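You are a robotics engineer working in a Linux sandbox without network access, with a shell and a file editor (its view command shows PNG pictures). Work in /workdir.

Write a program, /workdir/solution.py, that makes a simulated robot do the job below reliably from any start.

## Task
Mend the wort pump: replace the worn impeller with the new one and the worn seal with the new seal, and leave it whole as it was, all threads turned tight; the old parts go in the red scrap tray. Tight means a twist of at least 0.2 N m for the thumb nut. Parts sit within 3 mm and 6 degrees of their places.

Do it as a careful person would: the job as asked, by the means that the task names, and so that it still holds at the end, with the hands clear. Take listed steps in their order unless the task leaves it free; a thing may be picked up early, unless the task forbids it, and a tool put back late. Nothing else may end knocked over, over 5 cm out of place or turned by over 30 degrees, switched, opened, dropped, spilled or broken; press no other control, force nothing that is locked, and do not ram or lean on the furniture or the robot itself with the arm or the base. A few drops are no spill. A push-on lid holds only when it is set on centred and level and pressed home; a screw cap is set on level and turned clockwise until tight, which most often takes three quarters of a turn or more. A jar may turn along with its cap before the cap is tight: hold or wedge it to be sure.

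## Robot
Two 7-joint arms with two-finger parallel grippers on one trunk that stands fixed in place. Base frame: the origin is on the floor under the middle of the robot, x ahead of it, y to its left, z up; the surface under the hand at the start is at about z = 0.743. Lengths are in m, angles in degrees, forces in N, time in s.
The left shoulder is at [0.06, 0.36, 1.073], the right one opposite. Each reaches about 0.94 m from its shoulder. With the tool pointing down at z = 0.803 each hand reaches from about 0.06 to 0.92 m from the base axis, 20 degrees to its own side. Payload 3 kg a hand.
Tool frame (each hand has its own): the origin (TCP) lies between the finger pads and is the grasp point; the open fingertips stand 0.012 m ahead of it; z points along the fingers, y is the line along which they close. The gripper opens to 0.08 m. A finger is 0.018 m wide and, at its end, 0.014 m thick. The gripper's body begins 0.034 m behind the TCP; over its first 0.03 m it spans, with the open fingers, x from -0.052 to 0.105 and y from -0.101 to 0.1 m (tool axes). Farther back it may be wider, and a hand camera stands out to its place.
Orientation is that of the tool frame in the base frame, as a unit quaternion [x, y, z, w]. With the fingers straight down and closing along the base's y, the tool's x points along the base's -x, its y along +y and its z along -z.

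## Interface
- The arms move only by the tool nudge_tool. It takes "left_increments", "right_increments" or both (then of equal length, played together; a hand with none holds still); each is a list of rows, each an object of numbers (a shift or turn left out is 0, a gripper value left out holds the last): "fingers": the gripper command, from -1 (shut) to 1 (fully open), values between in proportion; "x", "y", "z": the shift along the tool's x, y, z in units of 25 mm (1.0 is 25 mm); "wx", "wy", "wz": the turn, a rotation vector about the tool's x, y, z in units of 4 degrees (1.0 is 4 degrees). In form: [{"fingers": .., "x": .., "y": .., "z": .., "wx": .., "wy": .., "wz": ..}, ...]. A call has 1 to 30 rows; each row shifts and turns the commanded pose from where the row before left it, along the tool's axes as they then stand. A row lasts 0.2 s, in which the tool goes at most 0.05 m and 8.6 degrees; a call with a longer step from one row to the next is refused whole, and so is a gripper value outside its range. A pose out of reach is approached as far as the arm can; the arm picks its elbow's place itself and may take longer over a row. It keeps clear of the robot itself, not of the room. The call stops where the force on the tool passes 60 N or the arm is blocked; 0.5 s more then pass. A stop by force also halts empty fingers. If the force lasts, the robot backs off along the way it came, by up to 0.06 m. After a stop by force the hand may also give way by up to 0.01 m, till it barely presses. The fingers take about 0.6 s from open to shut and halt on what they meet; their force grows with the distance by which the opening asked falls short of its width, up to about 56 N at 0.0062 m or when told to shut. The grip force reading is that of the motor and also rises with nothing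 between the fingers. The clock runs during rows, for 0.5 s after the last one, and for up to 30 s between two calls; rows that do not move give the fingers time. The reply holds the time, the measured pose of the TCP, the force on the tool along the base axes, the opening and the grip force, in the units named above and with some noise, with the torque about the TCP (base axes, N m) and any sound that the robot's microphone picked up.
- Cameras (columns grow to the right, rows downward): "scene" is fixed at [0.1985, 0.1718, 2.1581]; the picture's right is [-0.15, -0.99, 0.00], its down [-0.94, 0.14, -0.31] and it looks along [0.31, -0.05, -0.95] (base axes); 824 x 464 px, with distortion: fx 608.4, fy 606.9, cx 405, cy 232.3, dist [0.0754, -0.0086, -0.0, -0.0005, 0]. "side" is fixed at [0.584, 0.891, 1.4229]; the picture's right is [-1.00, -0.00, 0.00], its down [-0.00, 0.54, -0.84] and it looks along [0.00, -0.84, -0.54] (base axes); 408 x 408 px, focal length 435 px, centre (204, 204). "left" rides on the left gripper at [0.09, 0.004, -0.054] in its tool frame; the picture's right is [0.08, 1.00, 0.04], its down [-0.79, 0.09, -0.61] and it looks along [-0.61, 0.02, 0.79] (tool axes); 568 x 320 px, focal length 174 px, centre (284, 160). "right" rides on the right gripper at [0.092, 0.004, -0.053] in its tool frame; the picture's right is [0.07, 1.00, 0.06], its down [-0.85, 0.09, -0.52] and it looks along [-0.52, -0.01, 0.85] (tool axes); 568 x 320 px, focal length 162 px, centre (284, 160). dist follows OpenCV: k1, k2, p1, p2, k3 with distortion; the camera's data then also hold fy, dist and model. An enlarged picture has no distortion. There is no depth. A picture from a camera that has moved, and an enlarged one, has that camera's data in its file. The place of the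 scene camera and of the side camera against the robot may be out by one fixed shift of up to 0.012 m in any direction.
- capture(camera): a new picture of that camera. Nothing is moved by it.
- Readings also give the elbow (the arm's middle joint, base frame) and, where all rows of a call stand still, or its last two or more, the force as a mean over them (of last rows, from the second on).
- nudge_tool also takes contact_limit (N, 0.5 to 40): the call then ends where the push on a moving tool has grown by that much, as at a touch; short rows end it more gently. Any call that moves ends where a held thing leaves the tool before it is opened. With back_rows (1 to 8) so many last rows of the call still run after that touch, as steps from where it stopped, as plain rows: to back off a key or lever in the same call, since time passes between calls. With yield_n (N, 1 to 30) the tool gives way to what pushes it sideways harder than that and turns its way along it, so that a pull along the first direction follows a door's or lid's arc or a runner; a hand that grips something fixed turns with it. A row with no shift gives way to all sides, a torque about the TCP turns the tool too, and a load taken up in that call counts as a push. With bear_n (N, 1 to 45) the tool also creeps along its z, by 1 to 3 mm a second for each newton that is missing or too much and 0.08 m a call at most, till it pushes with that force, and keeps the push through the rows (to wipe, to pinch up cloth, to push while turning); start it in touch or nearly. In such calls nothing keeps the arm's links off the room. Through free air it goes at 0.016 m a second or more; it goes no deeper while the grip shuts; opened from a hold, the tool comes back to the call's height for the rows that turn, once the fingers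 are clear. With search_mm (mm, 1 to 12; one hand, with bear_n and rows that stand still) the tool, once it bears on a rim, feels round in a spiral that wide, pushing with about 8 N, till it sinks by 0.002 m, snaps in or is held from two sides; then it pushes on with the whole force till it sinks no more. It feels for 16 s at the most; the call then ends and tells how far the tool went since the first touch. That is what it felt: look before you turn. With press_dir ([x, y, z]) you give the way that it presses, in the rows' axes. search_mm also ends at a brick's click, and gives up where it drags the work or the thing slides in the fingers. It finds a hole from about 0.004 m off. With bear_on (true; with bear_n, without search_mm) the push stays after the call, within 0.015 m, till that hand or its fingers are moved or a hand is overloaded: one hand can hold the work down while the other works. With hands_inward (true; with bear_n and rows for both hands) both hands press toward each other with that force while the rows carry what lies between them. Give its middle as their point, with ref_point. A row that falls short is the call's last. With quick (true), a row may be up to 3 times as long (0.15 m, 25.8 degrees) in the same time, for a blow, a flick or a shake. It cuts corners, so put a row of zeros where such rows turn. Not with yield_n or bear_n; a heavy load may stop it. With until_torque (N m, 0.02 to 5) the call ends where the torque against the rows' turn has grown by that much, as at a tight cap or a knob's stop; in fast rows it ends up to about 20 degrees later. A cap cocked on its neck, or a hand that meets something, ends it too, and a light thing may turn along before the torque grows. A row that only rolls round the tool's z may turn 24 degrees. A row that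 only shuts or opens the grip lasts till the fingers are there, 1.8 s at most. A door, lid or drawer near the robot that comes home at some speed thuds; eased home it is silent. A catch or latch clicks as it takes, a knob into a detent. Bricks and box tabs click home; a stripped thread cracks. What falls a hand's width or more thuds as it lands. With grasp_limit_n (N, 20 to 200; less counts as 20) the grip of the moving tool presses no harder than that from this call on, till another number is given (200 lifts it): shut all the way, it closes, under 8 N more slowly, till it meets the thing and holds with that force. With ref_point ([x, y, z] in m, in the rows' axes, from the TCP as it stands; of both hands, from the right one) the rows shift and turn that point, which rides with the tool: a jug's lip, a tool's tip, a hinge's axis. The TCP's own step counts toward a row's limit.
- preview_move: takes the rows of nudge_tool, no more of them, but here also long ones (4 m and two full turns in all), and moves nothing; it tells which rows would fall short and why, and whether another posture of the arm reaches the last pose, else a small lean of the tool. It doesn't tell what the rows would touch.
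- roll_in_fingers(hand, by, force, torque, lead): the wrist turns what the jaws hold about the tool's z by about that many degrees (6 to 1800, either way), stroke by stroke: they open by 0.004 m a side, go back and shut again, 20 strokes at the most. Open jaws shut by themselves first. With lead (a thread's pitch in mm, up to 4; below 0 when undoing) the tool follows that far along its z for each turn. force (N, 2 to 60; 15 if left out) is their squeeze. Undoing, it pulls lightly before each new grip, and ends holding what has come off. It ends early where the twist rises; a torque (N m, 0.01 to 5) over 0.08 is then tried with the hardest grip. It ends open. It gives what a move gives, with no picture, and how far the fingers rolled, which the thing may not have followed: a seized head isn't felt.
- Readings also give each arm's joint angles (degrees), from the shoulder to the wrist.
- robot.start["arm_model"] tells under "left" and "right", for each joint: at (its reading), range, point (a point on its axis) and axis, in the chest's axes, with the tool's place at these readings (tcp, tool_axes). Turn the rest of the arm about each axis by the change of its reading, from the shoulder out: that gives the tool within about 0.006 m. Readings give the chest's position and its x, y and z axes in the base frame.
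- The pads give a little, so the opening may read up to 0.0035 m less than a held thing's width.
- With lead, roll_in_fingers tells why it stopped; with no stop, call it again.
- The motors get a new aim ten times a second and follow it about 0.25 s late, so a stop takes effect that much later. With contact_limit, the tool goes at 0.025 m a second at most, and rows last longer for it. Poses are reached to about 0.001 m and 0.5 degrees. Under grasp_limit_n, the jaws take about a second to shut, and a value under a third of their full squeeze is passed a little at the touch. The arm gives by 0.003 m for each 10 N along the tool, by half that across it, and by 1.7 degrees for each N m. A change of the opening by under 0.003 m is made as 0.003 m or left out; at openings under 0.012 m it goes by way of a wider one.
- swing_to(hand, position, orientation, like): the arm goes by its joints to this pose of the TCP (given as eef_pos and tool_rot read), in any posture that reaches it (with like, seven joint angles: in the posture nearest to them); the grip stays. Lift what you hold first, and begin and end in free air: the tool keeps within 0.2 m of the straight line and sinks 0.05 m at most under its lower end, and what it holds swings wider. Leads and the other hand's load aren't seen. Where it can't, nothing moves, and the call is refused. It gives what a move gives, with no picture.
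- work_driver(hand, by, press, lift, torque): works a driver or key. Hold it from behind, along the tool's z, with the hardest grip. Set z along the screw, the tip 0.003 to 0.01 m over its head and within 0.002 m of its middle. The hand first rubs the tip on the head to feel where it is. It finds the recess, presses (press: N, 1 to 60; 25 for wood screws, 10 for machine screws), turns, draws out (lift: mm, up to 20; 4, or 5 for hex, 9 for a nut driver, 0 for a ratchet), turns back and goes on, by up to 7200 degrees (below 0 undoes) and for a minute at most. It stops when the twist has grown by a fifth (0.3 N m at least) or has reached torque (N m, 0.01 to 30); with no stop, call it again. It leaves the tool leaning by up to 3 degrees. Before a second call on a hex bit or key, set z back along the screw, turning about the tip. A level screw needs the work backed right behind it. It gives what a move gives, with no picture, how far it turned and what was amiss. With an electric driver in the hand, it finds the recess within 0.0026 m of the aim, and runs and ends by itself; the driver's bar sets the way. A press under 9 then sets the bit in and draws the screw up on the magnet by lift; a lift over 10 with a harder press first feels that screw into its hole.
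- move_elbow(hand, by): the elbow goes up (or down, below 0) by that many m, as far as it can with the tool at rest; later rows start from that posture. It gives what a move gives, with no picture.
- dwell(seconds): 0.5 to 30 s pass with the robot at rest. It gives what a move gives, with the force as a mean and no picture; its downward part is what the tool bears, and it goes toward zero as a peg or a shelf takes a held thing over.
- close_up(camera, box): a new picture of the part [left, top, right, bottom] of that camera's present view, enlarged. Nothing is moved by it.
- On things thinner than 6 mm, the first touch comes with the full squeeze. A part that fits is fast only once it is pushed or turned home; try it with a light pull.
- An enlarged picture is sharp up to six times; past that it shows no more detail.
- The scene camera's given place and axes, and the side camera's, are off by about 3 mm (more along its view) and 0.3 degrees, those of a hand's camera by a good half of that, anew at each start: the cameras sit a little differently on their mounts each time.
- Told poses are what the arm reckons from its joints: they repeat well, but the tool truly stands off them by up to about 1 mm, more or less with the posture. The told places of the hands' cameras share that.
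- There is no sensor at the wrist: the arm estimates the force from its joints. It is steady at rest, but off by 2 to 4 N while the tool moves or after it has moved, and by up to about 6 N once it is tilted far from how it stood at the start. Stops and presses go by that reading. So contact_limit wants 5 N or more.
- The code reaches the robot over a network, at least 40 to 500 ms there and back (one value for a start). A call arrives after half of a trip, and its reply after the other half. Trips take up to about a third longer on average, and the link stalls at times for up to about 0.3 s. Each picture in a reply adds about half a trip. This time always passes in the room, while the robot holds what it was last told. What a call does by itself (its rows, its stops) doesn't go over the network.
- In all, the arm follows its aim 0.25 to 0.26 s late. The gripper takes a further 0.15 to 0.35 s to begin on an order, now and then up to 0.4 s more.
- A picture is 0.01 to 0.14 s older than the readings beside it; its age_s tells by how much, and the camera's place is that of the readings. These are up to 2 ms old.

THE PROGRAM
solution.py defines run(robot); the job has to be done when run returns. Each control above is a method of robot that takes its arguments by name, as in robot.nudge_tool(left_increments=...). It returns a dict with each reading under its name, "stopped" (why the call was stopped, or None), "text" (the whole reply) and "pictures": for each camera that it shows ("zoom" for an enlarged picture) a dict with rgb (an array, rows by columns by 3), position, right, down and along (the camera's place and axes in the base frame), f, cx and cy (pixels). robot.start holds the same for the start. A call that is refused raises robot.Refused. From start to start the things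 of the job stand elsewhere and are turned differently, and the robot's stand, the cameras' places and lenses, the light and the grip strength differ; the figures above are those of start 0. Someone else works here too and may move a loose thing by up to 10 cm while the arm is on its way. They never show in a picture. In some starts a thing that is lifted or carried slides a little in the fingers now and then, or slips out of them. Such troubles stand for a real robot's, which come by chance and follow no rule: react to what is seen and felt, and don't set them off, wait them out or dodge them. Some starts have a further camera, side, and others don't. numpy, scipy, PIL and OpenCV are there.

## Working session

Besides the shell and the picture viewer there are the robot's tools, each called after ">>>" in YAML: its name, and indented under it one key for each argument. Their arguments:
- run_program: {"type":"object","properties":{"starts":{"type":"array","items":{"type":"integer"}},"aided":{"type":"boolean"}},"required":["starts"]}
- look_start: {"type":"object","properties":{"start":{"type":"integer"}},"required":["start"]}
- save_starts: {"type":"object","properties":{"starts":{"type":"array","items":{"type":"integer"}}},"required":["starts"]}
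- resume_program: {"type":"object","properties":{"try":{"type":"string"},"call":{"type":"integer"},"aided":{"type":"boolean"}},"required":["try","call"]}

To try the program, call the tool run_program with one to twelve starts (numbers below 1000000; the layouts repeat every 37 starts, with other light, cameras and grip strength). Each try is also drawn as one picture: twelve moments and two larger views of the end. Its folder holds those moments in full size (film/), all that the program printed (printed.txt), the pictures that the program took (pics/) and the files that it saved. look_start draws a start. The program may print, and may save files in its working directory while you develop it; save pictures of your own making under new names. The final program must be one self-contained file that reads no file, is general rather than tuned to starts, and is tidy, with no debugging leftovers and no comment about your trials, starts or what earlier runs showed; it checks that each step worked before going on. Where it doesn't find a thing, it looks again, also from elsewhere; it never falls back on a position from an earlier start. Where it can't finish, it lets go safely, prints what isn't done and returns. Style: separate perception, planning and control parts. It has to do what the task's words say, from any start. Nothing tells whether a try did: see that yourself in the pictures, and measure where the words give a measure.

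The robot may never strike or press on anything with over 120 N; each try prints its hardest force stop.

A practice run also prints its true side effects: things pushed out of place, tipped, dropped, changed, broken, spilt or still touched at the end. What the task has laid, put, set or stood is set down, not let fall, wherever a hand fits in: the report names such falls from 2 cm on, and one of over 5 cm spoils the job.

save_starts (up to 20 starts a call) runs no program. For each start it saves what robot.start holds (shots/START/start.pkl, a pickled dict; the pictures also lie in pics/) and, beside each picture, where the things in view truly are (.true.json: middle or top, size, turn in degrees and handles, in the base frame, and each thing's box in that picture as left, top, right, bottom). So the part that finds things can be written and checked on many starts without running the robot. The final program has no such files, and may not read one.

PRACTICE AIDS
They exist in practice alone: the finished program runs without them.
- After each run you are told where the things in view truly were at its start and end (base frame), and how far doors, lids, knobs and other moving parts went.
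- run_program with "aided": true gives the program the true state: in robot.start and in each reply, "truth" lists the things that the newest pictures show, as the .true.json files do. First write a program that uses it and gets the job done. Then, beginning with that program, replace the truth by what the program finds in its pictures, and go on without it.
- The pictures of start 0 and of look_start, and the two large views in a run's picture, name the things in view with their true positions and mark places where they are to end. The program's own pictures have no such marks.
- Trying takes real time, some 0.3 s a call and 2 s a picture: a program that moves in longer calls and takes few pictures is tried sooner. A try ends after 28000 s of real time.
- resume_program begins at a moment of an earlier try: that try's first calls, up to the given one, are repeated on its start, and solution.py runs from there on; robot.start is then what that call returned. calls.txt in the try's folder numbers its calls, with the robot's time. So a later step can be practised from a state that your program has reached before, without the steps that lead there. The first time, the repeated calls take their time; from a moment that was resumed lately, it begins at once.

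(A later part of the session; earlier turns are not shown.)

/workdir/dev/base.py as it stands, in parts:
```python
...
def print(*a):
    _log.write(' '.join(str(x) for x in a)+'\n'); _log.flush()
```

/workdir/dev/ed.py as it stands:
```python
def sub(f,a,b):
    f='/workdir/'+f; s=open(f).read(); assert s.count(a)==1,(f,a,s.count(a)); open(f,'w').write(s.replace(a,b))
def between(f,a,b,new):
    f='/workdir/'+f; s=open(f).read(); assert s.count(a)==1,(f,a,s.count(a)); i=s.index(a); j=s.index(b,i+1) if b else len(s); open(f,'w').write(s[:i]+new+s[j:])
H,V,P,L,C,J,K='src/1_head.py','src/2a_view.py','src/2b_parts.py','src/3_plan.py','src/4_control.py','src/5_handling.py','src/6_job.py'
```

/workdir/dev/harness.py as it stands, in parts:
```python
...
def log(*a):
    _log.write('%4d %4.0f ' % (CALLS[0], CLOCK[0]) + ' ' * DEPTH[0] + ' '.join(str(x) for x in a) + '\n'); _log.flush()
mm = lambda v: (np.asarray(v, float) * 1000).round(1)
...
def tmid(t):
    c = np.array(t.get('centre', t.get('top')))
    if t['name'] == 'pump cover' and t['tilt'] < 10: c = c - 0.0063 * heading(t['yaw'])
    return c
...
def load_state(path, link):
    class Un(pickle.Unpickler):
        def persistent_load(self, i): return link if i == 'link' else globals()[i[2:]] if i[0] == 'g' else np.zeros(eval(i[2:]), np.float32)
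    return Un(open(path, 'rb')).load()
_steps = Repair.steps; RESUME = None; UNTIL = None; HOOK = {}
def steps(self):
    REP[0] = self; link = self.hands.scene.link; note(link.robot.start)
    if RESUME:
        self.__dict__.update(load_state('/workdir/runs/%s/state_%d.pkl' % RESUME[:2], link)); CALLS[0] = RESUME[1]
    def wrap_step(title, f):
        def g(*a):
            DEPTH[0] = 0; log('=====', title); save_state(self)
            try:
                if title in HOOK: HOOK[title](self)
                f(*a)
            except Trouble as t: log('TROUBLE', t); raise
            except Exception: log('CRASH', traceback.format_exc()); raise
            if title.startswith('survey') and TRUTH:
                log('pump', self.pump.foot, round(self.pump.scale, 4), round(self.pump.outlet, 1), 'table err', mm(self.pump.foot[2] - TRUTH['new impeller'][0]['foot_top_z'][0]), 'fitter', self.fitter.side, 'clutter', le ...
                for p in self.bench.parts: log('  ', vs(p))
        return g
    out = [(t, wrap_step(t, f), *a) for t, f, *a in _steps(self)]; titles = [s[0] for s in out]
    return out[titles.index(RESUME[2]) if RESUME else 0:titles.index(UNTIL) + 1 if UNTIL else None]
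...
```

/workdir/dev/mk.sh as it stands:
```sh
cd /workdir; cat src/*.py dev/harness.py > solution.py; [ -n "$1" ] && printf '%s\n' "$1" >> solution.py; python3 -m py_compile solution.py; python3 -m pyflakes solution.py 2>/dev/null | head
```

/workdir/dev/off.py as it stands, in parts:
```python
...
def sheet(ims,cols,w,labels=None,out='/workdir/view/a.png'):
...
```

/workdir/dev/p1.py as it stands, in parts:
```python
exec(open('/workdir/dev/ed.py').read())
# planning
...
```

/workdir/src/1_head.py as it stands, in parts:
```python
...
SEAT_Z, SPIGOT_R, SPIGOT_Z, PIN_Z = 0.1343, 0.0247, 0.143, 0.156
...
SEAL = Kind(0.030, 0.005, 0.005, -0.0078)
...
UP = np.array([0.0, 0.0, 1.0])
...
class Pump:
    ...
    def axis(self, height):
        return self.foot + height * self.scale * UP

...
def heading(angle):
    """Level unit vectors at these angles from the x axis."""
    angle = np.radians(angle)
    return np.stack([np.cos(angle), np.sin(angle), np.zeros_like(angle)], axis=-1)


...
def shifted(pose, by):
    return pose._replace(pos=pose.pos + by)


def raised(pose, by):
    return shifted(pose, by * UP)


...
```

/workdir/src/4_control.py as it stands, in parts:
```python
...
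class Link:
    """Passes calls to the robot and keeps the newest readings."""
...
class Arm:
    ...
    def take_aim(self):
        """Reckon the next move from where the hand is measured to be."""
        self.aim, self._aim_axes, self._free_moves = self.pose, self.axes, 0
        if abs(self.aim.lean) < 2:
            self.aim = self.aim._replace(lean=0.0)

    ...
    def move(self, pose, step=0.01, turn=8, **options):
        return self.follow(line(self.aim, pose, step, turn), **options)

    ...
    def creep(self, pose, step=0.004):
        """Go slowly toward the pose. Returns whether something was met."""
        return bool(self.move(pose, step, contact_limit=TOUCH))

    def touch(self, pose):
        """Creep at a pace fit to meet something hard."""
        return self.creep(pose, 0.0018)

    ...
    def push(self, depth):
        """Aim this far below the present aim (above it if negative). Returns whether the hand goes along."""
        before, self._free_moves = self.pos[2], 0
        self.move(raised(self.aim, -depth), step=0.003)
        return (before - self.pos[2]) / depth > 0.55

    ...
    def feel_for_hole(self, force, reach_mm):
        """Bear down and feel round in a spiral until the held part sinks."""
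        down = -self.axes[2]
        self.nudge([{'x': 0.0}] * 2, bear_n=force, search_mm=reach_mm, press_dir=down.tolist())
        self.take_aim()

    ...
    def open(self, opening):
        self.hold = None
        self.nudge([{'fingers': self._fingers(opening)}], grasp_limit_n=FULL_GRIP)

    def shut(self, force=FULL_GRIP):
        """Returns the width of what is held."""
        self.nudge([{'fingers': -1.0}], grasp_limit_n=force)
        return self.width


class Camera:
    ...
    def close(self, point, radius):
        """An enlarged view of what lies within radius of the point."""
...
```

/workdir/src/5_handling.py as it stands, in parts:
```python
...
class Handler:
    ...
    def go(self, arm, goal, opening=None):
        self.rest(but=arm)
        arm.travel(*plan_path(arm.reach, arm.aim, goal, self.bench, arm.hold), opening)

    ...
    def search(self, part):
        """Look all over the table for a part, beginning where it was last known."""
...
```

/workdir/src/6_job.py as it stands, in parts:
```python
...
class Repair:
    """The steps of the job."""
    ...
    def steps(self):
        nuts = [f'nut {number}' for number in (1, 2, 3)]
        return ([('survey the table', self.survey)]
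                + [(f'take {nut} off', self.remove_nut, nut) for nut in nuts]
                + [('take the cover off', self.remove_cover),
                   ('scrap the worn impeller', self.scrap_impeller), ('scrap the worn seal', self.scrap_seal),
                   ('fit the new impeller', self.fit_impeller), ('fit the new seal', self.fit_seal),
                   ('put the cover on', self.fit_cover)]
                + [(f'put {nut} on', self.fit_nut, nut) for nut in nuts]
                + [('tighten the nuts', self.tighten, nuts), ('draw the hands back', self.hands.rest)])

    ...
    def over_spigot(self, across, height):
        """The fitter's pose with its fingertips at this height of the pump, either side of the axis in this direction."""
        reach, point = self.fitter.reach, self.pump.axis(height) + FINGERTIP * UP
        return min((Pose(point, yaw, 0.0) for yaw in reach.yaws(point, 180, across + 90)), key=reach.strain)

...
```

```bash
cd /workdir && sed -n '/put nut 3 on/,$p' runs/040_start14/log.txt | sed 's/  */ /g; s/\[ /[/g; s/ \]/]/g' | cut -c1-100 | head -12; n=$(grep -m1 'tighten the nuts' runs/040_start14/log.txt | awk '{print $1}'); awk -v a=$n '$1>=a+8 && $1<=a+110' runs/040_start14/raw.txt | grep -v -E "wz=-?0 f= " | sed 's/ q=\[[^]]*\]//; s/ n=[0-9]*//; s/ f= / /; s/p=\[[^,]*, [^,]*, /z=/; s/ F=\[[^]]*\]//; s/ r dz/ dz/; s/ \[\]//; s/ the.*/ STOP/' | cut -c1-80 | grep -v "f=-0.1" | paste - - 
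```

```text
 849 1597 ===== put nut 3 on
 853 1606 sight True r y78 l0 w44.5 nut 3 [0.499 -0.1 0.763] tilt 0/0 ERR [-0.8 0.3 -0.2] mv [-0.2 0
 857 1612 gauge r y78 l0 w26.5 nut 3 [0.499 -0.1 0.763] tilt 0/0 ERR [-0. -0.5 -0.2] mv [0. 0. 0.] s
 857 1612 grasp True r y78 l0 w26.5 nut 3 [0.499 -0.1 0.763] tilt 0/0 ERR [-0. -0.5 -0.2] 
 861 1621 gauge r y215 l0 w26.5 nut 3 [0.648 -0.061 0.976] tilt 0/0 ERR [0.7 0.7 0.4] mv [0. 0. 0.] 
 863 1627 enter r y215 l0 w26.5 nut 3 [0.648 -0.062 0.917] tilt 0/0 ERR [-0.2 0.4 0.4] 
 901 1707 wind_down False nut 3 [0.648 -0.062 0.912] tilt 0/0 ERR [-0.4 0.1 -0.2] 
 901 1707 ===== tighten the nuts
1401 2249 wind_down True nut 1 [0.708 0.001 0.911] tilt 0/1 ERR [-0.6 0.3 0.5] 
1817 2693 wind_down True nut 2 [0.74 -0.081 0.911] tilt 0/1 ERR [-0.2 0.4 -1.5] 
1939 2832 wind_down True nut 3 [0.648 -0.062 0.911] tilt 0/0 ERR [-0.4 0.4 -0.5] 
2101 3010 wind_down True nut 2 [0.74 -0.08 0.911] tilt 0/0 ERR [-0.3 0.6 -0.5] 
911 dz=0.0 wz=-285 z=0.933] T=-0.12 w=0.034 	913 dz=0.0 wz=0 f=-1.0 [30] z=0.9283] T=-0.03 w=0.0262 
914 dz=0.8 wz=285 [0.4] z=0.9277] T=0.02 w=0.0262 	915 dz=0.0 wz=0 f=-1.0 [200] z=0.9277] T=0.01 w=0.0262 
916 dz=0.0 wz=1 z=0.9277] T=0.02 w=0.0262 	917 dz=0.0 wz=1 z=0.9277] T=0.05 w=0.0262 
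918 dz=0.0 wz=1 z=0.9277] T=0.0 w=0.0262 	919 dz=0.0 wz=1 z=0.9277] T=-0.03 w=0.0262 
920 dz=0.0 wz=1 z=0.9277] T=0.01 w=0.0262 	921 dz=0.0 wz=1 z=0.9277] T=0.0 w=0.0262 
924 dz=0.0 wz=-291 z=0.9326] T=-0.18 w=0.0343 	926 dz=0.0 wz=0 f=-1.0 [30] z=0.9273] T=-0.08 w=0.0262 
927 dz=0.8 wz=285 [0.4] z=0.9272] T=-0.35 w=0.0262 : STOP	928 dz=0.0 wz=0 f=-1.0 [200] z=0.9272] T=-0.38 w=0.0262 
929 dz=0.0 wz=1 z=0.9272] T=0.08 w=0.0262 	930 dz=0.0 wz=1 z=0.9272] T=0.28 w=0.0262 
931 dz=0.0 wz=1 z=0.9272] T=0.4 w=0.0262 	932 dz=0.0 wz=1 z=0.9272] T=0.37 w=0.0262 
933 dz=0.0 wz=1 z=0.9272] T=0.19 w=0.0262 	934 dz=0.0 wz=1 z=0.9272] T=0.19 w=0.0262 
937 dz=0.0 wz=-36 z=0.9339] T=-0.07 w=0.0343 	939 dz=0.0 wz=0 f=-1.0 [30] z=0.9279] T=0.01 w=0.0258 
940 dz=0.8 wz=285 [0.4] z=0.9278] T=-0.06 w=0.0258 : STOP	941 dz=0.0 wz=0 f=-1.0 [200] z=0.9278] T=0.02 w=0.0258 
942 dz=0.0 wz=1 z=0.9278] T=0.16 w=0.0258 	943 dz=0.0 wz=1 z=0.928] T=0.15 w=0.0258 
944 dz=0.0 wz=1 z=0.928] T=0.05 w=0.0258 	945 dz=0.0 wz=1 z=0.928] T=0.07 w=0.0258 
946 dz=0.0 wz=1 z=0.928] T=0.06 w=0.0258 	947 dz=0.0 wz=1 z=0.928] T=0.05 w=0.0258 
950 dz=0.0 wz=-40 z=0.9348] T=-0.07 w=0.034 	952 dz=0.0 wz=0 f=-1.0 [30] z=0.9297] T=0.21 w=0.0258 
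953 dz=0.8 wz=285 [0.4] z=0.9296] T=-0.06 w=0.0258 : STOP	954 dz=0.0 wz=0 f=-1.0 [200] z=0.9296] T=0.05 w=0.0258 
955 dz=0.0 wz=1 z=0.9296] T=0.33 w=0.0258 	956 dz=0.0 wz=1 z=0.9296] T=0.34 w=0.0258 
957 dz=0.0 wz=1 z=0.9296] T=0.35 w=0.0258 	958 dz=0.0 wz=1 z=0.9296] T=0.32 w=0.0258 
959 dz=0.0 wz=1 z=0.9296] T=0.36 w=0.0258 	960 dz=0.0 wz=1 z=0.9296] T=0.3 w=0.0258 
963 dz=0.0 wz=-29 z=0.9343] T=-0.16 w=0.034 	965 dz=0.0 wz=0 f=-1.0 [30] z=0.9289] T=-0.15 w=0.0258 
966 dz=0.8 wz=285 [0.4] z=0.9289] T=-0.31 w=0.0258 : STOP	967 dz=0.0 wz=0 f=-1.0 [200] z=0.9289] T=-0.19 w=0.0258 
968 dz=0.0 wz=1 z=0.9289] T=0.06 w=0.0258 	969 dz=0.0 wz=1 z=0.9289] T=0.08 w=0.0258 
970 dz=0.0 wz=1 z=0.9289] T=0.0 w=0.0258 	971 dz=0.0 wz=1 z=0.9289] T=0.1 w=0.0258 
972 dz=0.0 wz=1 z=0.9289] T=0.07 w=0.0258 	973 dz=0.0 wz=1 z=0.9289] T=0.2 w=0.0258 
976 dz=0.0 wz=-10 z=0.9339] T=-0.03 w=0.034 	978 dz=0.0 wz=0 f=-1.0 [30] z=0.9299] T=0.04 w=0.0262 
979 dz=0.8 wz=285 [0.4] z=0.9299] T=-0.23 w=0.0262 : STOP	980 dz=0.0 wz=0 f=-1.0 [200] z=0.9299] T=-0.07 w=0.0262 
981 dz=0.0 wz=1 z=0.9299] T=0.21 w=0.0262 	982 dz=0.0 wz=1 z=0.9299] T=0.21 w=0.0262 
983 dz=0.0 wz=1 z=0.9299] T=0.26 w=0.0262 	984 dz=0.0 wz=1 z=0.9299] T=0.18 w=0.0262 
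985 dz=0.0 wz=1 z=0.9299] T=0.19 w=0.0262 	986 dz=0.0 wz=1 z=0.9299] T=0.24 w=0.0262 
989 dz=0.0 wz=-8 z=0.934] T=-0.09 w=0.0343 	991 dz=0.0 wz=0 f=-1.0 [30] z=0.9288] T=-0.01 w=0.0265 
992 dz=0.8 wz=285 [0.4] z=0.9288] T=-0.3 w=0.0262 : STOP	993 dz=0.0 wz=0 f=-1.0 [200] z=0.9288] T=-0.1 w=0.0262 
994 dz=0.0 wz=1 z=0.9288] T=0.24 w=0.0262 	995 dz=0.0 wz=1 z=0.9288] T=0.2 w=0.0262 
996 dz=0.0 wz=1 z=0.9288] T=0.21 w=0.0262 	997 dz=0.0 wz=1 z=0.9288] T=0.24 w=0.0262 
998 dz=0.0 wz=1 z=0.9288] T=0.24 w=0.0262 	999 dz=0.0 wz=1 z=0.9288] T=0.28 w=0.0262 
1002 dz=0.0 wz=-8 z=0.9343] T=-0.12 w=0.0343 	1004 dz=0.0 wz=0 f=-1.0 [30] z=0.9296] T=-0.15 w=0.0258 
1005 dz=0.8 wz=285 [0.4] z=0.9296] T=-0.2 w=0.0258 : STOP	1006 dz=0.0 wz=0 f=-1.0 [200] z=0.9296] T=-0.02 w=0.0258 
1007 dz=0.0 wz=1 z=0.9296] T=0.29 w=0.0258 	1008 dz=0.0 wz=1 z=0.9296] T=0.2 w=0.0258 
1009 dz=0.0 wz=1 z=0.9296] T=0.28 w=0.0258 	1010 dz=0.0 wz=1 z=0.9296] T=0.27 w=0.0258 
1011 dz=0.0 wz=1 z=0.9296] T=0.37 w=0.0258 	
```

```bash
cd /workdir && cat > dev/tq.py <<'E'
import sys,re
run,a,b=sys.argv[1],int(sys.argv[2]),int(sys.argv[3]); o=''
for l in open(f'/workdir/runs/{run}/raw.txt'):
    n=int(l.split()[0])
    if not a<=n<=b: continue
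    wz=int(re.search(r'wz=(\S+)',l)[1]); T=re.search(r'T=(\S+)',l)[1]; p=eval(re.search(r'p=(\[.*?\])',l)[1]); F=eval(re.search(r'F=(\[.*?\])',l)[1])
    if 'f=-1.0' in l and ('[30]' in l or not held): o+=f'\n{n} ({p[0]:.3f},{p[1]:.3f}) F{max(map(abs,F[:2])):.0f} {"g30" if "[30]" in l else "G"} {T}:'; held=True
    elif re.search(r'f=-?0',l): held=False
    elif wz>1: o+=f' [{wz}{"!" if "torque" in l else ""} {T}]'
    elif wz==1: o+=' '+T
    elif wz<-1: o+=f' back{-wz}'
print(o)
E
sed -i '2a held=False' dev/tq.py; python3 dev/tq.py 040_start16 1640 1830; python3 dev/tq.py 040_start14 1915 1990
```

```text
1643 (0.601,0.085) F1 G 0.37: 0.56
1655 (0.644,0.157) F2 g30 0.22: [285! -0.45] 0.56
1665 (0.691,0.088) F2 g30 0.27: [285! 0.2] 0.64
1675 (0.601,0.085) F2 g30 0.36: [285! 0.25] 0.47 0.55 0.54 0.61
1688 (0.644,0.157) F7 G 0.46: 0.52 1.22
1698 (0.691,0.088) F3 G 0.15: 0.5 0.49 0.55 0.38 0.44 0.46
1712 (0.601,0.085) F2 G 0.28: 0.52 0.59
1722 (0.691,0.087) F2 g30 0.27: [285! 0.1] 0.55 0.54 0.58
1734 (0.644,0.157) F3 G 0.22: 0.57
1743 (0.691,0.088) F2 G 0.19: 0.43 0.45 0.41 0.43 0.45 0.44
1757 (0.601,0.085) F2 G 0.38: 0.41 0.37 0.37 0.47 0.49 0.43
1771 (0.691,0.088) F2 g30 0.25: [285! 0.15] 0.49 0.6
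1782 (0.601,0.085) F1 g30 0.3: [285! 0.09] 0.47 0.67
1793 (0.644,0.157) F7 G 0.0: 0.33 0.58
1803 (0.691,0.088) F3 G 0.13: 0.38 0.55 0.6
1814 (0.601,0.086) F5 G 0.25: 0.46 0.4 0.55 0.43 0.56
 back16
1919 (0.648,-0.061) F3 g30 0.06: [285! -0.05] 0.3 0.26 0.49 0.4 0.31 0.49 back11
1932 (0.648,-0.061) F4 g30 0.15: [285! -0.21] 0.29 0.47 0.61
1944 (0.709,0.001) F2 G 0.24: 0.22 0.63
1954 (0.739,-0.081) F4 G -0.07: 0.13 0.06 0.14 0.15 0.12 0.08
1968 (0.648,-0.062) F2 G 0.29: 0.44 0.56
1978 (0.740,-0.080) F3 g30 0.13: [285! -0.02] 0.3 0.27 0.24 0.28 0.2 0.2 back16
```

```bash
cd /workdir && cat > dev/l.sh <<'E'
# l.sh RUN FROM TO [grep]
awk -v a=$2 -v b=$3 '$1>=a && $1<=b' /workdir/runs/$1/log.txt | grep -E "${4:-.}" | sed 's/  */ /g; s/\[ /[/g; s/ \]/]/g; s/ mv \[0. 0. 0.\]//; s/^ *\([0-9]*\) [0-9]* /\1 /' | cut -c1-${W:-135}
E
cat > dev/r.sh <<'E'
# r.sh RUN FROM TO
awk -v a=$2 -v b=$3 '$1>=a && $1<=b' /workdir/runs/$1/raw.txt | sed 's/ q=\[[^]]*\]//; s/ T=[^ ]*//; s/ n=[0-9]*//; s/ f= / /; s/ \[\]//; s/ wz=-\?0 / /; s/the force on the tool //; s/, / /g' | cut -c1-125
E
sh dev/l.sh 040_start14 300 760 "seal|TEXT|TROU" | sed 's/worn seal //' | grep -v "^[0-9]* unseat" | cut -c1-115| head -44; sh dev/l.sh 040_start23 300 420 "seal|TEXT|TROU" | tail -9
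```

```text
308 TROUBLE the worn impeller could not be gripped
346 TROUBLE the worn impeller could not be gripped
384 TROUBLE the worn impeller could not be gripped
429 ===== scrap the worn seal
441 sight True r y10 l0 w63.6 [0.702 -0.06 0.886] tilt 21/21 ERR [-0.1 -0.4 0.9] mv [4.3 -11.4 6.8] sup 0.89
447 TEXT stopped in row 1 (right hand): the force on the tool passed its limit at 60 N (the readings are from after
451 sight True r y10 l0 w60.9 [0.698 -0.056 0.886] tilt 21/21 ERR [-0.6 0.1 1.2] mv [-3.7 4.4 0.3] sup 0.84
461 sight True r y10 l0 w63.9 [0.703 -0.057 0.88] tilt 17/22 ERR [1.7 0.1 -4.6] mv [4.6 -0.7 -5.8] sup 0.56
471 sight True r y10 l0 w64.3 [0.698 -0.057 0.886] tilt 20/21 ERR [-0.4 0.5 1.3] mv [-5.5 0.1 5.9] sup 0.87
481 sight True r y10 l0 w63.6 [0.699 -0.056 0.887] tilt 22/23 ERR [-0.4 0.3 1.1] mv [1.1 0.7 0.8] sup 0.88
491 sight True r y10 l0 w64.3 [0.697 -0.055 0.887] tilt 17/18 ERR [-0.8 -0.1 0.6] mv [-1.5 0.9 -0.5] sup 0.84
501 sight True r y10 l0 w64.3 [0.697 -0.056 0.887] tilt 17/18 ERR [-0.7 0.1 0.8] mv [0. -0.8 0.2] sup 0.91
510 !MOVED [0.698 -0.054 0.886] -> [0.702 -0.059 0.885] -90.0 -99.0 21
511 sight True r y10 l0 w64.3 [0.701 -0.058 0.886] tilt 21/21 ERR [-1. 0.6 1.2] mv [4.1 -2.6 -0.6] sup 0.89
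521 sight True r y10 l0 w64.3 [0.698 -0.056 0.887] tilt 21/21 ERR [-0. 0.1 0.8] mv [-3.4 2.5 0.6] sup 0.90
531 sight True r y10 l0 w63.9 [0.698 -0.056 0.886] tilt 21/21 ERR [-0.2 0. 1.3] mv [-0.2 -0.1 -0.6] sup 0.82
531 TROUBLE the does not come off
534 ===== scrap the worn seal
544 sight True r y10 l0 w64.3 [0.695 -0.057 0.886] tilt 21/21 ERR [-0.2 0.1 1.2] mv [-3.3 -0.8 -0.1] sup 0.91
554 sight True r y10 l0 w64.3 [0.701 -0.057 0.886] tilt 21/21 ERR [-0.7 -0.2 0.9] mv [7.2 -0.4 -0.3] sup 0.81
564 sight True r y10 l0 w64.3 [0.698 -0.058 0.886] tilt 21/22 ERR [-0.9 -0.2 1.1] mv [-3.5 -1. 0.2] sup 0.91
574 sight True r y10 l0 w63.6 [0.699 -0.057 0.887] tilt 22/22 ERR [0.2 0.5 0.9] mv [1.2 1.6 0.7] sup 0.81
577 TEXT stopped in row 1 (right hand): the force on the tool passed its limit at 60 N (the readings are from after
584 sight True r y10 l0 w64.3 [0.701 -0.068 0.885] tilt 19/20 ERR [-0.9 0.3 0.3] mv [1.9 -11.1 -1.5] sup 0.80
589 gauge r y60 l0 w5.1 [0.702 -0.067 0.887] tilt 16/16 ERR [-0.1 1. -0.2] mv [0.7 0.8 1.6] sup 0.89
589 grasp True r y60 l0 w5.1 [0.702 -0.067 0.887] tilt 16/16 ERR [-0.1 1. -0.2] 
592 !SLID [-0.6 -27.2 11.9] [-1.4 -27.4 11.5] tilt 16 8
596 !SLID [-1.4 -27.4 11.5] [-1.1 -26.8 11.3] tilt 8 15
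598 check_tray False r y0 l0 w4.8 [0.281 -0.627 1.111] tilt 16/15 ERR [0.2 0.3 -0.8] 
600 !SLID [-1.1 -26.8 11.3] [-0.8 -27.6 10.5] tilt 15 7
602 gauge r y75 l-13 w4.8 [0.611 -0.406 0.814] tilt 5/6 ERR [-0.3 0.5 0.3] mv [-0.3 0. 0.8] sup 0.76
605 !SLID [-0.8 -27.6 10.5] [-0. -27.9 9.5] tilt 7 3
609 sight False r y75 l-13 w19.7 [0.611 -0.406 0.749] tilt 0/0 ERR [-1.4 0.9 -0.3] sup 0.43
613 search [0.614 -0.405 0.745] tilt 0/0 ERR [1.7 2.3 -4.3] sup 0.95
658 ===== fit the new seal
665 sight True l y-60 l0 w20.1 new seal [0.817 0.148 0.761] tilt 0/0 ERR [-0.9 1.2 0.7] mv [-0.5 1.4 -0.] sup 1.00
669 gauge l y-60 l0 w4.4 new seal [0.817 0.149 0.76] tilt 0/0 ERR [-1.4 1.7 -0.3] mv [-0.5 0.5 -1.] sup 0.97
669 grasp True l y-60 l0 w4.4 new seal [0.817 0.149 0.76] tilt 0/0 ERR [-1.4 1.7 -0.3] 
673 gauge l y-90 l0 w4.4 new seal [0.621 0.139 0.805] tilt 1/1 ERR [-0.9 0.1 -0.7] mv [0.2 -0.7 -0.9] sup 0.93
680 sight True l y-90 l0 w20.4 new seal [0.619 0.141 0.745] tilt 0/0 ERR [-1. 1.3 -0.3] mv [-0.4 0.9 0.] sup 1.00
687 sight True r y90 l0 w20.1 new seal [0.619 0.14 0.745] tilt 0/0 ERR [-0.8 -0. -0.3] mv [0.3 -1.3 0.] sup 1.00
691 gauge r y90 l0 w4.4 new seal [0.619 0.14 0.745] tilt 0/0 ERR [-0.4 0.3 -0.] mv [-0.7 0.3 0.3] sup 0.88
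691 grasp True r y90 l0 w4.4 new seal [0.619 0.14 0.745] tilt 0/0 ERR [-0.4 0.3 -0.] 
695 gauge r y60 l0 w4.4 new seal [0.698 -0.051 0.927] tilt 1/0 ERR [0.3 0.2 -0.] mv [0.5 0.2 -0.5] sup 0.87
335 check_tray False r y0 l0 w4.1 worn seal [0.281 -0.575 1.113] tilt 1/0 ERR [0.5 -0.1 0.4] 
339 gauge r y60 l0 w4.1 worn seal [0.657 -0.218 0.817] tilt 1/0 ERR [0.9 0.2 0.] mv [-0. 0.6 -0.1] sup 0.86
346 sight True r y60 l0 w20.0 worn seal [0.653 -0.225 0.76] tilt 6/0 ERR [-2.1 -4.9 4.5] mv [-3.1 -4.7 4.3] sup 0.66
371 ===== fit the new seal
375 sight True l y-45 l0 w19.4 new seal [0.693 0.303 0.768] tilt 0/0 ERR [-0.6 -0.4 1.2] mv [-1.7 -0.2 0.] sup 1.00
379 gauge l y-45 l0 w4.1 new seal [0.693 0.303 0.768] tilt 1/0 ERR [0.4 -0.3 0.9] mv [-0. 0.1 -0.3] sup 0.90
379 grasp True l y-45 l0 w4.1 new seal [0.693 0.303 0.768] tilt 1/0 ERR [0.4 -0.3 0.9] 
383 gauge l y-70 l0 w4.1 new seal [0.721 0.06 0.922] tilt 1/0 ERR [-0.3 -0.5 0.2] mv [-0.5 -0.7 -1.1] sup 0.94
389 sight True l y-70 l0 w11.9 new seal [0.723 0.06 0.883] tilt 3/3 ERR [-0.3 -0.5 -0.2] mv [2.3 0.1 3.9] sup 0.80
```

```bash
cd /workdir && sh dev/r.sh 040_start14 433 450; sh dev/r.sh 040_start23 390 412; sh dev/l.sh 040_start23 390 440 | head -12
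```

```text
433 r dz=40.3 [7] p=[0.6972 -0.0497 0.8881] F=[2.6 1.1 0.5] w=0.0694 
434 r dz=0.0 f=-1.0 [30] p=[0.6972 -0.0497 0.8882] F=[2.5 1.0 1.0] w=0.0595 
435 r dz=-10.5 p=[0.6973 -0.0498 0.8997] F=[1.4 2.1 0.5] w=0.0595 
436 r dz=0.0 p=[0.6989 -0.0557 0.8983] F=[2.0 1.7 -0.3] w=0.0595 
437 r dz=0.0 f=0.599 [200] p=[0.699 -0.0556 0.8985] F=[2.7 0.9 0.2] w=0.0643 
438 r dz=0.0 p=[0.699 -0.0578 0.898] F=[4.3 23.4 -4.4] w=0.067 
439 r dz=0.0 p=[0.699 -0.0576 0.898] F=[3.1 19.9 -2.5] w=0.0666 
440 r dz=-60.0 p=[0.7008 -0.0686 0.9588] F=[3.3 1.4 -2.0] w=0.0636 
442 r dz=30.5 f=0.724 p=[0.698 -0.0496 0.929] F=[1.4 -1.0 1.0] w=0.0687 
443 r dz=40.3 [7] p=[0.6978 -0.0497 0.8902] F=[0.7 1.8 4.5] w=0.0687 
444 r dz=0.0 f=-1.0 [30] p=[0.6982 -0.0498 0.8903] F=[2.8 0.8 5.4] w=0.0507 
445 r dz=-10.5 p=[0.6982 -0.0498 0.8903] F=[9.5 4.9 -12.2] w=0.0507 
446 r dz=0.0 p=[0.6982 -0.0498 0.8903] F=[12.8 16.2 -13.3] w=0.0507 
447 r dz=0.0 f=0.599 [200] p=[0.6973 -0.0491 0.8906] F=[2.1 2.1 3.4] w=0.0615 : passed its limit at 60 N (the reading
448 r dz=0.0 p=[0.6993 -0.0557 0.8917] F=[3.9 15.9 -3.3] w=0.0629 
449 r dz=0.0 p=[0.6993 -0.0555 0.8917] F=[0.9 12.4 -2.3] w=0.0626 
450 r dz=-60.0 p=[0.7001 -0.0618 0.9516] F=[2.9 1.5 -0.7] w=0.0609 
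390 l dz=51.1 wz=22 f=0.201 p=[0.7202 0.0591 0.9151] F=[1.1 -1.0 0.0] w=0.0481 
391 l dz=25.1 [7] p=[0.7206 0.059 0.8983] F=[1.9 -0.6 0.7] w=0.0481 : changed by as much as was asked; the 
392 l dz=6.0 p=[0.7208 0.0591 0.8976] F=[-1.3 1.1 8.1] w=0.0483 
393 l dz=3.0 p=[0.7208 0.0591 0.8976] F=[-3.2 2.1 13.0] w=0.0483 
394 l dz=-20.5 p=[0.7204 0.0589 0.9092] F=[1.7 -1.4 0.2] w=0.0481 
395 l dz=0.0 f=0.676 [200] p=[0.7204 0.0589 0.9092] F=[1.7 -1.4 0.2] w=0.067 
396 l dz=23.0 [7] p=[0.7205 0.059 0.8868] F=[0.6 0.0 -1.0] w=0.067 
397 l dz=0.0 f=-1.0 [20] p=[0.7207 0.059 0.887] F=[0.6 -0.5 -0.9] w=0.0537 
398 l dz=0.0 f=0.526 [200] p=[0.7207 0.059 0.887] F=[0.7 -0.6 -1.0] w=0.0605 
399 l dz=-28.0 wz=58 f=0.201 p=[0.7207 0.0587 0.9152] F=[0.7 -1.0 -0.7] w=0.0486 
400 l dz=25.4 [7] p=[0.7204 0.0592 0.8979] F=[1.4 -0.7 0.5] w=0.0486 : changed by as much as was asked; the 
401 l dz=6.0 p=[0.7204 0.0592 0.8977] F=[-2.2 1.4 10.0] w=0.0486 
402 l dz=3.0 p=[0.7206 0.0592 0.8976] F=[-4.6 2.6 15.0] w=0.0486 
403 l dz=-20.9 p=[0.72 0.0599 0.9099] F=[1.5 -1.5 0.7] w=0.0486 
404 l dz=0.0 f=0.676 [200] p=[0.7203 0.0594 0.9097] F=[1.0 -1.4 1.2] w=0.0667 
405 l dz=23.0 [7] p=[0.7201 0.0595 0.887] F=[0.8 -0.6 -0.1] w=0.0667 
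406 l dz=0.0 f=-1.0 [20] p=[0.7203 0.0594 0.8873] F=[1.2 -0.2 -0.3] w=0.0543 
407 l dz=0.0 f=0.526 [200] p=[0.7203 0.0594 0.8873] F=[0.9 -0.1 -0.3] w=0.0613 
408 l dz=-28.0 wz=-116 f=0.201 p=[0.7205 0.0588 0.9146] F=[1.1 -2.0 -0.7] w=0.0483 
409 l dz=24.8 [7] p=[0.7204 0.0593 0.8978] F=[1.2 -0.9 0.4] w=0.0483 : changed by as much as was asked; the 
410 l dz=6.0 p=[0.7206 0.0593 0.8975] F=[-1.7 1.3 10.5] w=0.0483 
411 l dz=3.0 p=[0.7207 0.0593 0.8974] F=[-3.5 2.4 15.5] w=0.0483 
412 l dz=-21.0 p=[0.7202 0.06 0.9098] F=[0.3 -0.7 0.0] w=0.0483 
429 TEXT stopped in row 2 (left hand): the force on the tool passed its limit at 60 N (the readings are from after the stop); the comma
434 ===== put the cover on
438 sight True l y-91 l0 w39.4 cover [0.485 0.305 0.78] tilt 0/0 ERR [-0.3 -1.1 0.4] dy -0.4 mv [0.4 0.7 0.] sup 0.98
```

```bash
cd /workdir && sh dev/r.sh 040_start23 417 434; for s in 23 14 16 7; do grep -A1 -m1 -E "f=-1.0 \[30\]" runs/040_start$s/raw.txt | tail -1 | cut -c1-100; done; sh dev/r.sh 040_start16 375 395 | grep -v "f=" ; sh dev/r.sh 040_start14 702 735 | grep -v "f=" ; sh dev/l.sh 040_start14 696 790 "TEXT|TROU|seal|=="
```

```text
417 l dz=-28.0 wz=58 f=0.201 p=[0.7211 0.0596 0.9146] F=[-0.2 -1.7 -0.3] w=0.0483 
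418 l dz=24.8 [7] p=[0.7209 0.06 0.8896] F=[1.1 -2.2 -0.3] w=0.0483 
419 l dz=3.0 p=[0.7211 0.0597 0.8868] F=[3.1 0.4 2.5] w=0.0483 
420 l dz=3.0 p=[0.7213 0.0597 0.8866] F=[1.2 1.2 6.6] w=0.0483 
421 l dz=3.0 p=[0.7213 0.0596 0.8864] F=[-1.4 2.4 11.6] w=0.0483 
422 l dz=-34.0 wz=58 f=0.201 p=[0.7205 0.0597 0.9143] F=[0.5 -1.1 0.5] w=0.0483 
423 l dz=24.5 [7] p=[0.7205 0.0596 0.889] F=[1.0 -0.6 0.4] w=0.0483 
424 l dz=3.0 p=[0.7208 0.0597 0.8869] F=[1.4 -0.5 1.4] w=0.0483 
425 l dz=3.0 p=[0.7211 0.0593 0.8867] F=[0.2 -0.3 4.9] w=0.0483 
426 l dz=3.0 p=[0.7212 0.0593 0.8861] F=[-0.2 0.5 10.6] w=0.0481 
427 l dz=-34.0 wz=-116 f=0.201 p=[0.7198 0.0597 0.9148] F=[1.5 -0.8 -0.3] w=0.0483 
428 l dz=25.0 [7] p=[0.7204 0.0588 0.9085] F=[0.5 -0.7 0.2] w=0.0486  changed by as much as was asked; the c
429 l dz=6.0 p=[0.7216 0.0589 0.908] F=[1.4 0.0 0.3] w=0.0483  passed its limit at 60 N (the readings
430 l dz=6.0 p=[0.7215 0.0578 0.903] F=[0.7 -0.4 -0.2] w=0.0483 
431 l dz=5.0 p=[0.7217 0.0578 0.8981] F=[0.1 -2.1 -0.2] w=0.0483 
432 l dz=4.9 p=[0.7214 0.0579 0.8932] F=[0.3 -1.3 0.5] w=0.0483 
433 l dz=3.4 p=[0.7212 0.0583 0.8911] F=[-0.9 -1.4 3.2] w=0.0483 
434 l dz=3.0 p=[0.7212 0.0583 0.8908] F=[-2.2 -0.8 6.7] w=0.0483 
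293 l n=2 dz=-9.6 wz=0 f= [] p=[0.7214, 0.0596, 0.8945] F=[-0.2, -0.9, -0.8] T=-0.2 w=0.054 q=[23 43
435 r n=3 dz=-10.5 wz=0 f= [] p=[0.6973, -0.0498, 0.8997] F=[1.4, 2.1, 0.5] T=-0.32 w=0.0595 q=[25 3
304 l n=3 dz=-10.1 wz=0 f= [] p=[0.645, 0.1075, 0.8965] F=[0.0, -1.4, -0.2] T=0.04 w=0.0571 q=[  23 
287 l n=3 dz=-10.8 wz=0 f= [] p=[0.6696, 0.3248, 0.909] F=[0.8, -0.3, -1.2] T=0.1 w=0.0611 q=[ 3 22 
376 l dz=25.0 [7] p=[0.6455 0.1073 0.9009] F=[-0.6 -0.2 -1.0] w=0.051 : changed by as much as was asked; the 
377 l dz=6.0 p=[0.6459 0.1071 0.8996] F=[-0.9 0.6 5.5] w=0.051 
378 l dz=3.0 p=[0.6461 0.1071 0.8991] F=[-2.6 0.0 10.0] w=0.051 
379 l dz=-18.9 p=[0.6452 0.107 0.911] F=[-1.1 -0.7 -1.5] w=0.051 
381 l dz=23.0 [7] p=[0.6447 0.1074 0.888] F=[-0.6 -1.0 -0.3] w=0.07 
385 l dz=25.2 [7] p=[0.6454 0.1069 0.8942] F=[0.7 -1.2 5.9] w=0.0507 
386 l dz=3.0 p=[0.6455 0.1071 0.8913] F=[0.4 -1.6 5.8] w=0.0507 
387 l dz=3.0 p=[0.6456 0.1071 0.8909] F=[-0.4 -1.2 10.2] w=0.0507 
389 l dz=25.0 [7] p=[0.645 0.1078 0.8908] F=[-1.3 -1.4 2.5] w=0.0507 
390 l dz=3.0 p=[0.645 0.1078 0.8907] F=[-2.4 -0.4 7.0] w=0.0507 
391 l dz=3.0 p=[0.645 0.1078 0.8906] F=[-5.2 0.5 12.8] w=0.0507 
393 l dz=24.9 [7] p=[0.6449 0.1078 0.8908] F=[-0.7 -1.0 1.6] w=0.0507 
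394 l dz=3.0 p=[0.6449 0.1078 0.8908] F=[-2.8 -0.1 7.7] w=0.0507 
395 l dz=3.0 p=[0.6449 0.1078 0.8907] F=[-5.1 0.9 13.4] w=0.0507 
703 r dz=24.8 [7] p=[0.6982 -0.0497 0.9035] F=[2.3 0.4 2.0] w=0.0524 ): changed by as much as was asked; the
704 r dz=6.0 p=[0.6984 -0.0497 0.9032] F=[-0.5 -1.2 11.1] w=0.0527 
705 r dz=3.0 p=[0.6986 -0.0498 0.903] F=[-2.0 -1.9 16.4] w=0.053 
706 r dz=-18.9 p=[0.698 -0.05 0.9131] F=[2.4 0.7 -0.5] w=0.0524 
708 r dz=23.0 [7] p=[0.6977 -0.0503 0.8906] F=[2.7 0.4 -0.2] w=0.0724 
712 r dz=24.6 [7] p=[0.6983 -0.0505 0.8949] F=[3.3 0.6 4.1] w=0.0527 
713 r dz=3.0 p=[0.6984 -0.0506 0.8943] F=[0.6 0.5 8.8] w=0.0527 
714 r dz=3.0 p=[0.6984 -0.0506 0.8943] F=[-1.8 -0.7 14.4] w=0.0527 
716 r dz=25.4 [7] p=[0.6983 -0.0496 0.8941] F=[2.2 1.4 3.1] w=0.0527 
717 r dz=3.0 p=[0.6983 -0.0495 0.8941] F=[0.3 0.0 8.6] w=0.053 
718 r dz=3.0 p=[0.6983 -0.0495 0.894] F=[-1.1 -0.5 11.8] w=0.053 
720 r dz=24.6 [7] p=[0.6981 -0.0495 0.8943] F=[2.1 2.6 2.6] w=0.0527 
721 r dz=3.0 p=[0.6981 -0.0495 0.8942] F=[0.2 1.6 7.8] w=0.0527 
722 r dz=3.0 p=[0.6981 -0.0495 0.8942] F=[-2.2 0.5 13.1] w=0.0527 
724 r dz=0.0 p=[0.6978 -0.0498 0.8963] F=[13.1 2.9 -1.3] w=0.0507 
726 r dz=-60.0 p=[0.6957 -0.0506 0.9572] F=[3.3 1.1 -1.3] w=0.0588 
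729 r dz=255.8 p=[0.4411 -0.2356 0.8537] F=[0.7 1.0 -1.2] w=0.0408 
731 r dz=25.2 p=[0.4407 -0.2351 0.8283] F=[2.0 1.4 -0.1] w=0.0408 
732 r dz=35.0 [7] p=[0.4403 -0.2349 0.7934] F=[2.4 2.0 0.1] w=0.0408 
735 r dz=-354.9 p=[0.441 -0.2348 1.1468] F=[2.1 1.0 -5.5] w=0.0224 
701 sight True r y60 l0 w12.6 new seal [0.698 -0.05 0.889] tilt 8/8 ERR [-0.7 0.2 0.3] mv [0.6 0.2 6.6] sup 0.80
722 ===== put the cover on
723 TEXT stopped in row 3 (right hand): the force on the tool passed its limit at 73 N (the readings are from after the stop); the comm
723 TROUBLE the right hand was stopped on its way: stopped in row 3 (right hand): the force on the tool passed its limit at 73 N (the r
726 ===== put the cover on
745 ===== put nut 1 on
```

```bash
cd /workdir && sh dev/r.sh 040_start23 413 416; cat > dev/x1.py <<'E'
RESUME=('040_start23',371,'fit the new seal'); UNTIL='fit the new seal'
def x(self):
    arm,seal=self.fitter,self.parts['new seal']; arm.take_aim()
    def tr(tag):
        self.hands.cameras[arm.side].close(self.pump.axis(SPIGOT_Z),0.045); t=TRUTH['new seal'][0]
        log(tag, arm.pos, arm.force, mm(tmid(t)-self.pump.axis(SEAT_Z+0.0025)), t['tilt'], t['size'] if 'size' in t else t)
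    tr('start')
    home=self.over_spigot(self.pump.outlet+90,SEAT_Z+SEAL.height)
    self.hands.go(arm,raised(home,0.025),2*seal.radius-0.007); arm.touch(home); tr('touch')
    for i in range(9):
        arm.push(0.0025); tr('push')
        if arm.pos[2]<home.pos[2]+0.001: break
    arm.move(raised(home,0.03)); tr('up')
Repair.fit_seal=x
E
sh dev/mk.sh "$(cat dev/x1.py)"
```

```text
413 l dz=0.0 f=0.676 [200] p=[0.7202 0.0601 0.9095] F=[0.3 -0.6 0.0] w=0.0675 
414 l dz=23.0 [7] p=[0.7206 0.0598 0.8865] F=[1.7 -0.9 -0.1] w=0.0675 
415 l dz=0.0 f=-1.0 [20] p=[0.7206 0.0601 0.8868] F=[2.1 -0.6 -1.5] w=0.0543 
416 l dz=0.0 f=0.526 [200] p=[0.7206 0.0601 0.8868] F=[2.0 -1.1 -1.7] w=0.0613 
```

>>> resume_program:
  try: "040_start23"
  call: 389
  aided: true

```text
start 23: the program crashed; ended at 751 s after 0 calls; force stops 0; side effects: none; picture: runs/041_start23/film.png
truly, at the start (base frame, m): new impeller middle [0.706, 0.177, 0.77], turned 100.0 degrees; new seal middle [0.694, 0.303, 0.767], turned -31.0 degrees; pump cover middle [0.72, 0.054, 0.908], turned -92.0 degrees; thumb nut middle [0.762, 0.038, 0.904], turned -92.0 degrees; thumb nut middle [0.722, 0.107, 0.905], turned -60.0 degrees; thumb nut middle [0.677, 0.041, 0.905], turned 74.0 degrees; scrap tray top [0.699, -0.213, 0.753], turned -82.0 degrees; red scrap tray middle [0.699, -0.213, 0.764], turned -82.0 degrees; seal rest middle [0.694, 0.304, 0.757], turned -115.0 degrees
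truly, at the end (base frame, m): new impeller middle [0.72, 0.059, 0.874], turned 150.0 degrees; new seal middle [0.723, 0.06, 0.883], turned -55.0 degrees; pump cover middle [0.485, 0.3, 0.78], turned -91.0 degrees; thumb nut middle [0.575, -0.069, 0.769], turned 88.0 degrees; thumb nut middle [0.531, 0.02, 0.769], turned -164.0 degrees; thumb nut middle [0.56, 0.169, 0.769], turned 58.0 degrees; worn impeller middle [0.71, -0.219, 0.773], turned -141.0 degrees; worn seal middle [0.655, -0.22, 0.756], turned -93.0 degrees; scrap tray top [0.699, -0.213, 0.753], turned -82.0 degrees; leaflet middle [1.013, -0.042, 0.89], turned -103.0 degrees; seal rest middle [0.694, 0.304, 0.757], turned -115.0 degrees; red scrap tray middle [0.699, -0.213, 0.764], turned -82.0 degrees
Traceback (most recent call last):
  File "solution.py", line 1691, in run
    repair = Repair(robot)
  File "solution.py", line 1395, in __init__
    self.hands = Handler(robot)
                 ~~~~~~~^^^^^^^
  File "solution.py", line 1125, in __init__
    self.cameras = {side: Camera(link, side, arm) for side, arm in self.arms.items()}
                          ~~~~~~^^^^^^^^^^^^^^^^^
  File "solution.py", line 1082, in __init__
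    self.first, self._first_frame = self._view(link.robot.start['pictures'][name]), self._frame()
                                               ~~~~~~~~~~~~~~~~~~~~~~~~~~~~^^^^^^
KeyError: 'left'
```

```bash
cd /workdir && python3 - <<'E'
exec(open('/workdir/dev/ed.py').read())
sub('dev/harness.py','''    if RESUME:
        self.__dict__.update(load_state('/workdir/runs/%s/state_%d.pkl' % RESUME[:2], link)); CALLS[0] = RESUME[1]
''','')
sub('dev/harness.py','''def steps(self):''','''_init = Repair.__init__
def init(self, robot):
    if not RESUME: return _init(self, robot)
    self.__dict__.update(load_state('/workdir/runs/%s/state_%d.pkl' % RESUME[:2], Link(robot))); CALLS[0] = RESUME[1]
Repair.__init__ = init
def steps(self):''')
E
sh dev/mk.sh "$(cat dev/x1.py)"
```

```text
(no output)
```

>>> resume_program:
  try: "040_start23"
  call: 389
  aided: true

```text
start 23: the program ran to its end; ended at 773 s after 24 calls; force stops 0; side effects: the hand isn't clear of pump impeller; picture: runs/042_start23/film.png
truly, at the start (base frame, m): new impeller middle [0.706, 0.177, 0.77], turned 100.0 degrees; new seal middle [0.694, 0.303, 0.767], turned -31.0 degrees; pump cover middle [0.72, 0.054, 0.908], turned -92.0 degrees; thumb nut middle [0.762, 0.038, 0.904], turned -92.0 degrees; thumb nut middle [0.722, 0.107, 0.905], turned -60.0 degrees; thumb nut middle [0.677, 0.041, 0.905], turned 74.0 degrees; scrap tray top [0.699, -0.213, 0.753], turned -82.0 degrees; red scrap tray middle [0.699, -0.213, 0.764], turned -82.0 degrees; seal rest middle [0.694, 0.304, 0.757], turned -115.0 degrees
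truly, at the end (base frame, m): new impeller middle [0.72, 0.059, 0.874], turned 151.0 degrees; new seal middle [0.723, 0.059, 0.883], turned -56.0 degrees; pump cover middle [0.485, 0.3, 0.78], turned -91.0 degrees; thumb nut middle [0.575, -0.069, 0.769], turned 88.0 degrees; thumb nut middle [0.531, 0.02, 0.769], turned -164.0 degrees; thumb nut middle [0.56, 0.169, 0.769], turned 58.0 degrees; worn impeller middle [0.71, -0.219, 0.773], turned -141.0 degrees; worn seal middle [0.655, -0.22, 0.756], turned -93.0 degrees; scrap tray top [0.699, -0.213, 0.753], turned -82.0 degrees; seal rest middle [0.694, 0.304, 0.757], turned -115.0 degrees; leaflet middle [1.013, -0.042, 0.89], turned -103.0 degrees; red scrap tray middle [0.699, -0.213, 0.764], turned -82.0 degrees
The pump is mended.
```

```bash
cd /workdir && sh dev/l.sh 042_start23 0 9999; head -3 runs/042_start23/calls.txt; tail -1 runs/042_start23/calls.txt; ls runs/042_start23/pics | head -3
```

```text
371 ===== fit the new seal
372 start [0.7438 0.0676 0.9658] [0.4 -0.5 -0.5] [2.5 0.6 7.5] 3 [0.055, 0.055, 0.005]
375 touch [0.7212 0.0598 0.8985] [0.8 0. 1.1] [2.5 0.6 7.5] 3 [0.055, 0.055, 0.005]
377 push [0.7212 0.0597 0.8983] [-0.5 1. 5.6] [2.5 0.6 7.5] 2 [0.055, 0.055, 0.005]
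379 push [0.7211 0.0595 0.8977] [-1.9 1.1 8.7] [2.5 0.6 7.5] 0 [0.055, 0.055, 0.005]
381 push [0.7211 0.0595 0.8977] [-3.3 2. 12.7] [2.5 0.6 7.5] 0 [0.055, 0.055, 0.005]
383 push [0.7212 0.0595 0.8977] [-4.4 2.7 16.1] [2.5 0.6 7.5] 0 [0.055, 0.055, 0.005]
385 push [0.7213 0.0595 0.8976] [-6. 3.7 21.] [2.5 0.6 7.5] 0 [0.055, 0.055, 0.005]
387 push [0.7214 0.0595 0.8976] [-4.5 2.4 23.6] [2.5 0.6 7.5] 0 [0.055, 0.055, 0.005]
389 push [0.7215 0.0594 0.8976] [-6.6 3.5 28.6] [2.5 0.6 7.5] 0 [0.055, 0.055, 0.005]
391 push [0.7217 0.0592 0.8975] [-7.7 3.9 32.3] [2.5 0.6 7.5] 0 [0.055, 0.055, 0.005]
393 push [0.7218 0.0592 0.8975] [-9.9 5.1 37.3] [2.5 0.6 7.5] 0 [0.055, 0.055, 0.005]
395 up [0.7211 0.059 0.9201] [1.6 -1.2 -0.7] [2.5 -0.4 7.5] 0 [0.055, 0.055, 0.005]
1 3.7 s nudge_tool
2 4.0 s close_up
3 8.0 s nudge_tool
413 773.0 s close_up
440_zoom.json
440_zoom.png
441_zoom.json
```

```bash
cd /workdir && python3 - <<'E'
exec(open('/workdir/dev/off.py').read())
fs=sorted(glob.glob('runs/042_start23/pics/*.png'))
sheet([cv2.imread(f)[:,:,::-1] for f in (fs[0],fs[4],fs[-1])],3,400)
E
```

```text
(no output)
```

View /workdir/view/a.png

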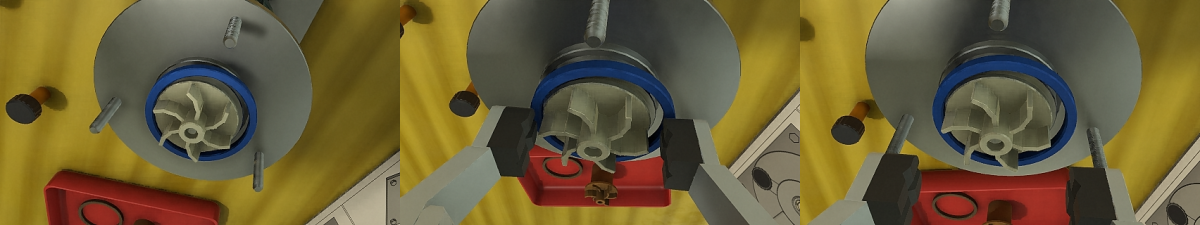

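```bash
cd /workdir && cat > dev/x1.py <<'E'
RESUME=('040_start23',371,'fit the new seal'); UNTIL='fit the new seal'
def x(self):
    arm,seal=self.fitter,self.parts['new seal']; arm.take_aim()
    def tr(tag):
        self.hands.cameras[arm.side].close(self.pump.axis(SPIGOT_Z),0.045); t=TRUTH['new seal'][0]
        log(tag, mm(arm.pos-self.pump.axis(SEAT_Z)-0.012*UP), arm.force, arm.width, mm(tmid(t)-self.pump.axis(SEAT_Z+0.0025)), t['tilt'])
    for across,err in ((90,(0,0,0)),(32,(1.2,0,0)),(148,(0,1.2,0)),(90,(-1,-1,0)),(32,(-1,1.5,0)),(148,(1.5,-1,0))):
        grip=shifted(self.over_spigot(self.pump.outlet+across,SPIGOT_Z-0.001),np.array(err)/1000)
        self.hands.go(arm,raised(grip,0.025),2*seal.radius+0.01); arm.creep(grip); arm.shut(20); tr('grip')
        arm.feel_for_hole(8,3); tr('felt')
        arm.open(2*seal.radius+0.008); tr('open')
        low=self.over_spigot(self.pump.outlet+across,SEAT_Z); arm.move(low); arm.shut(20); arm.move(raised(low,0.011),step=0.005)
        arm.move(shifted(arm.aim,0.002*heading(across*3.0))); arm.open(2*seal.radius+0.008); tr('reset')
Repair.fit_seal=x
E
sh dev/mk.sh "$(cat dev/x1.py)"
```

```text
(no output)
```

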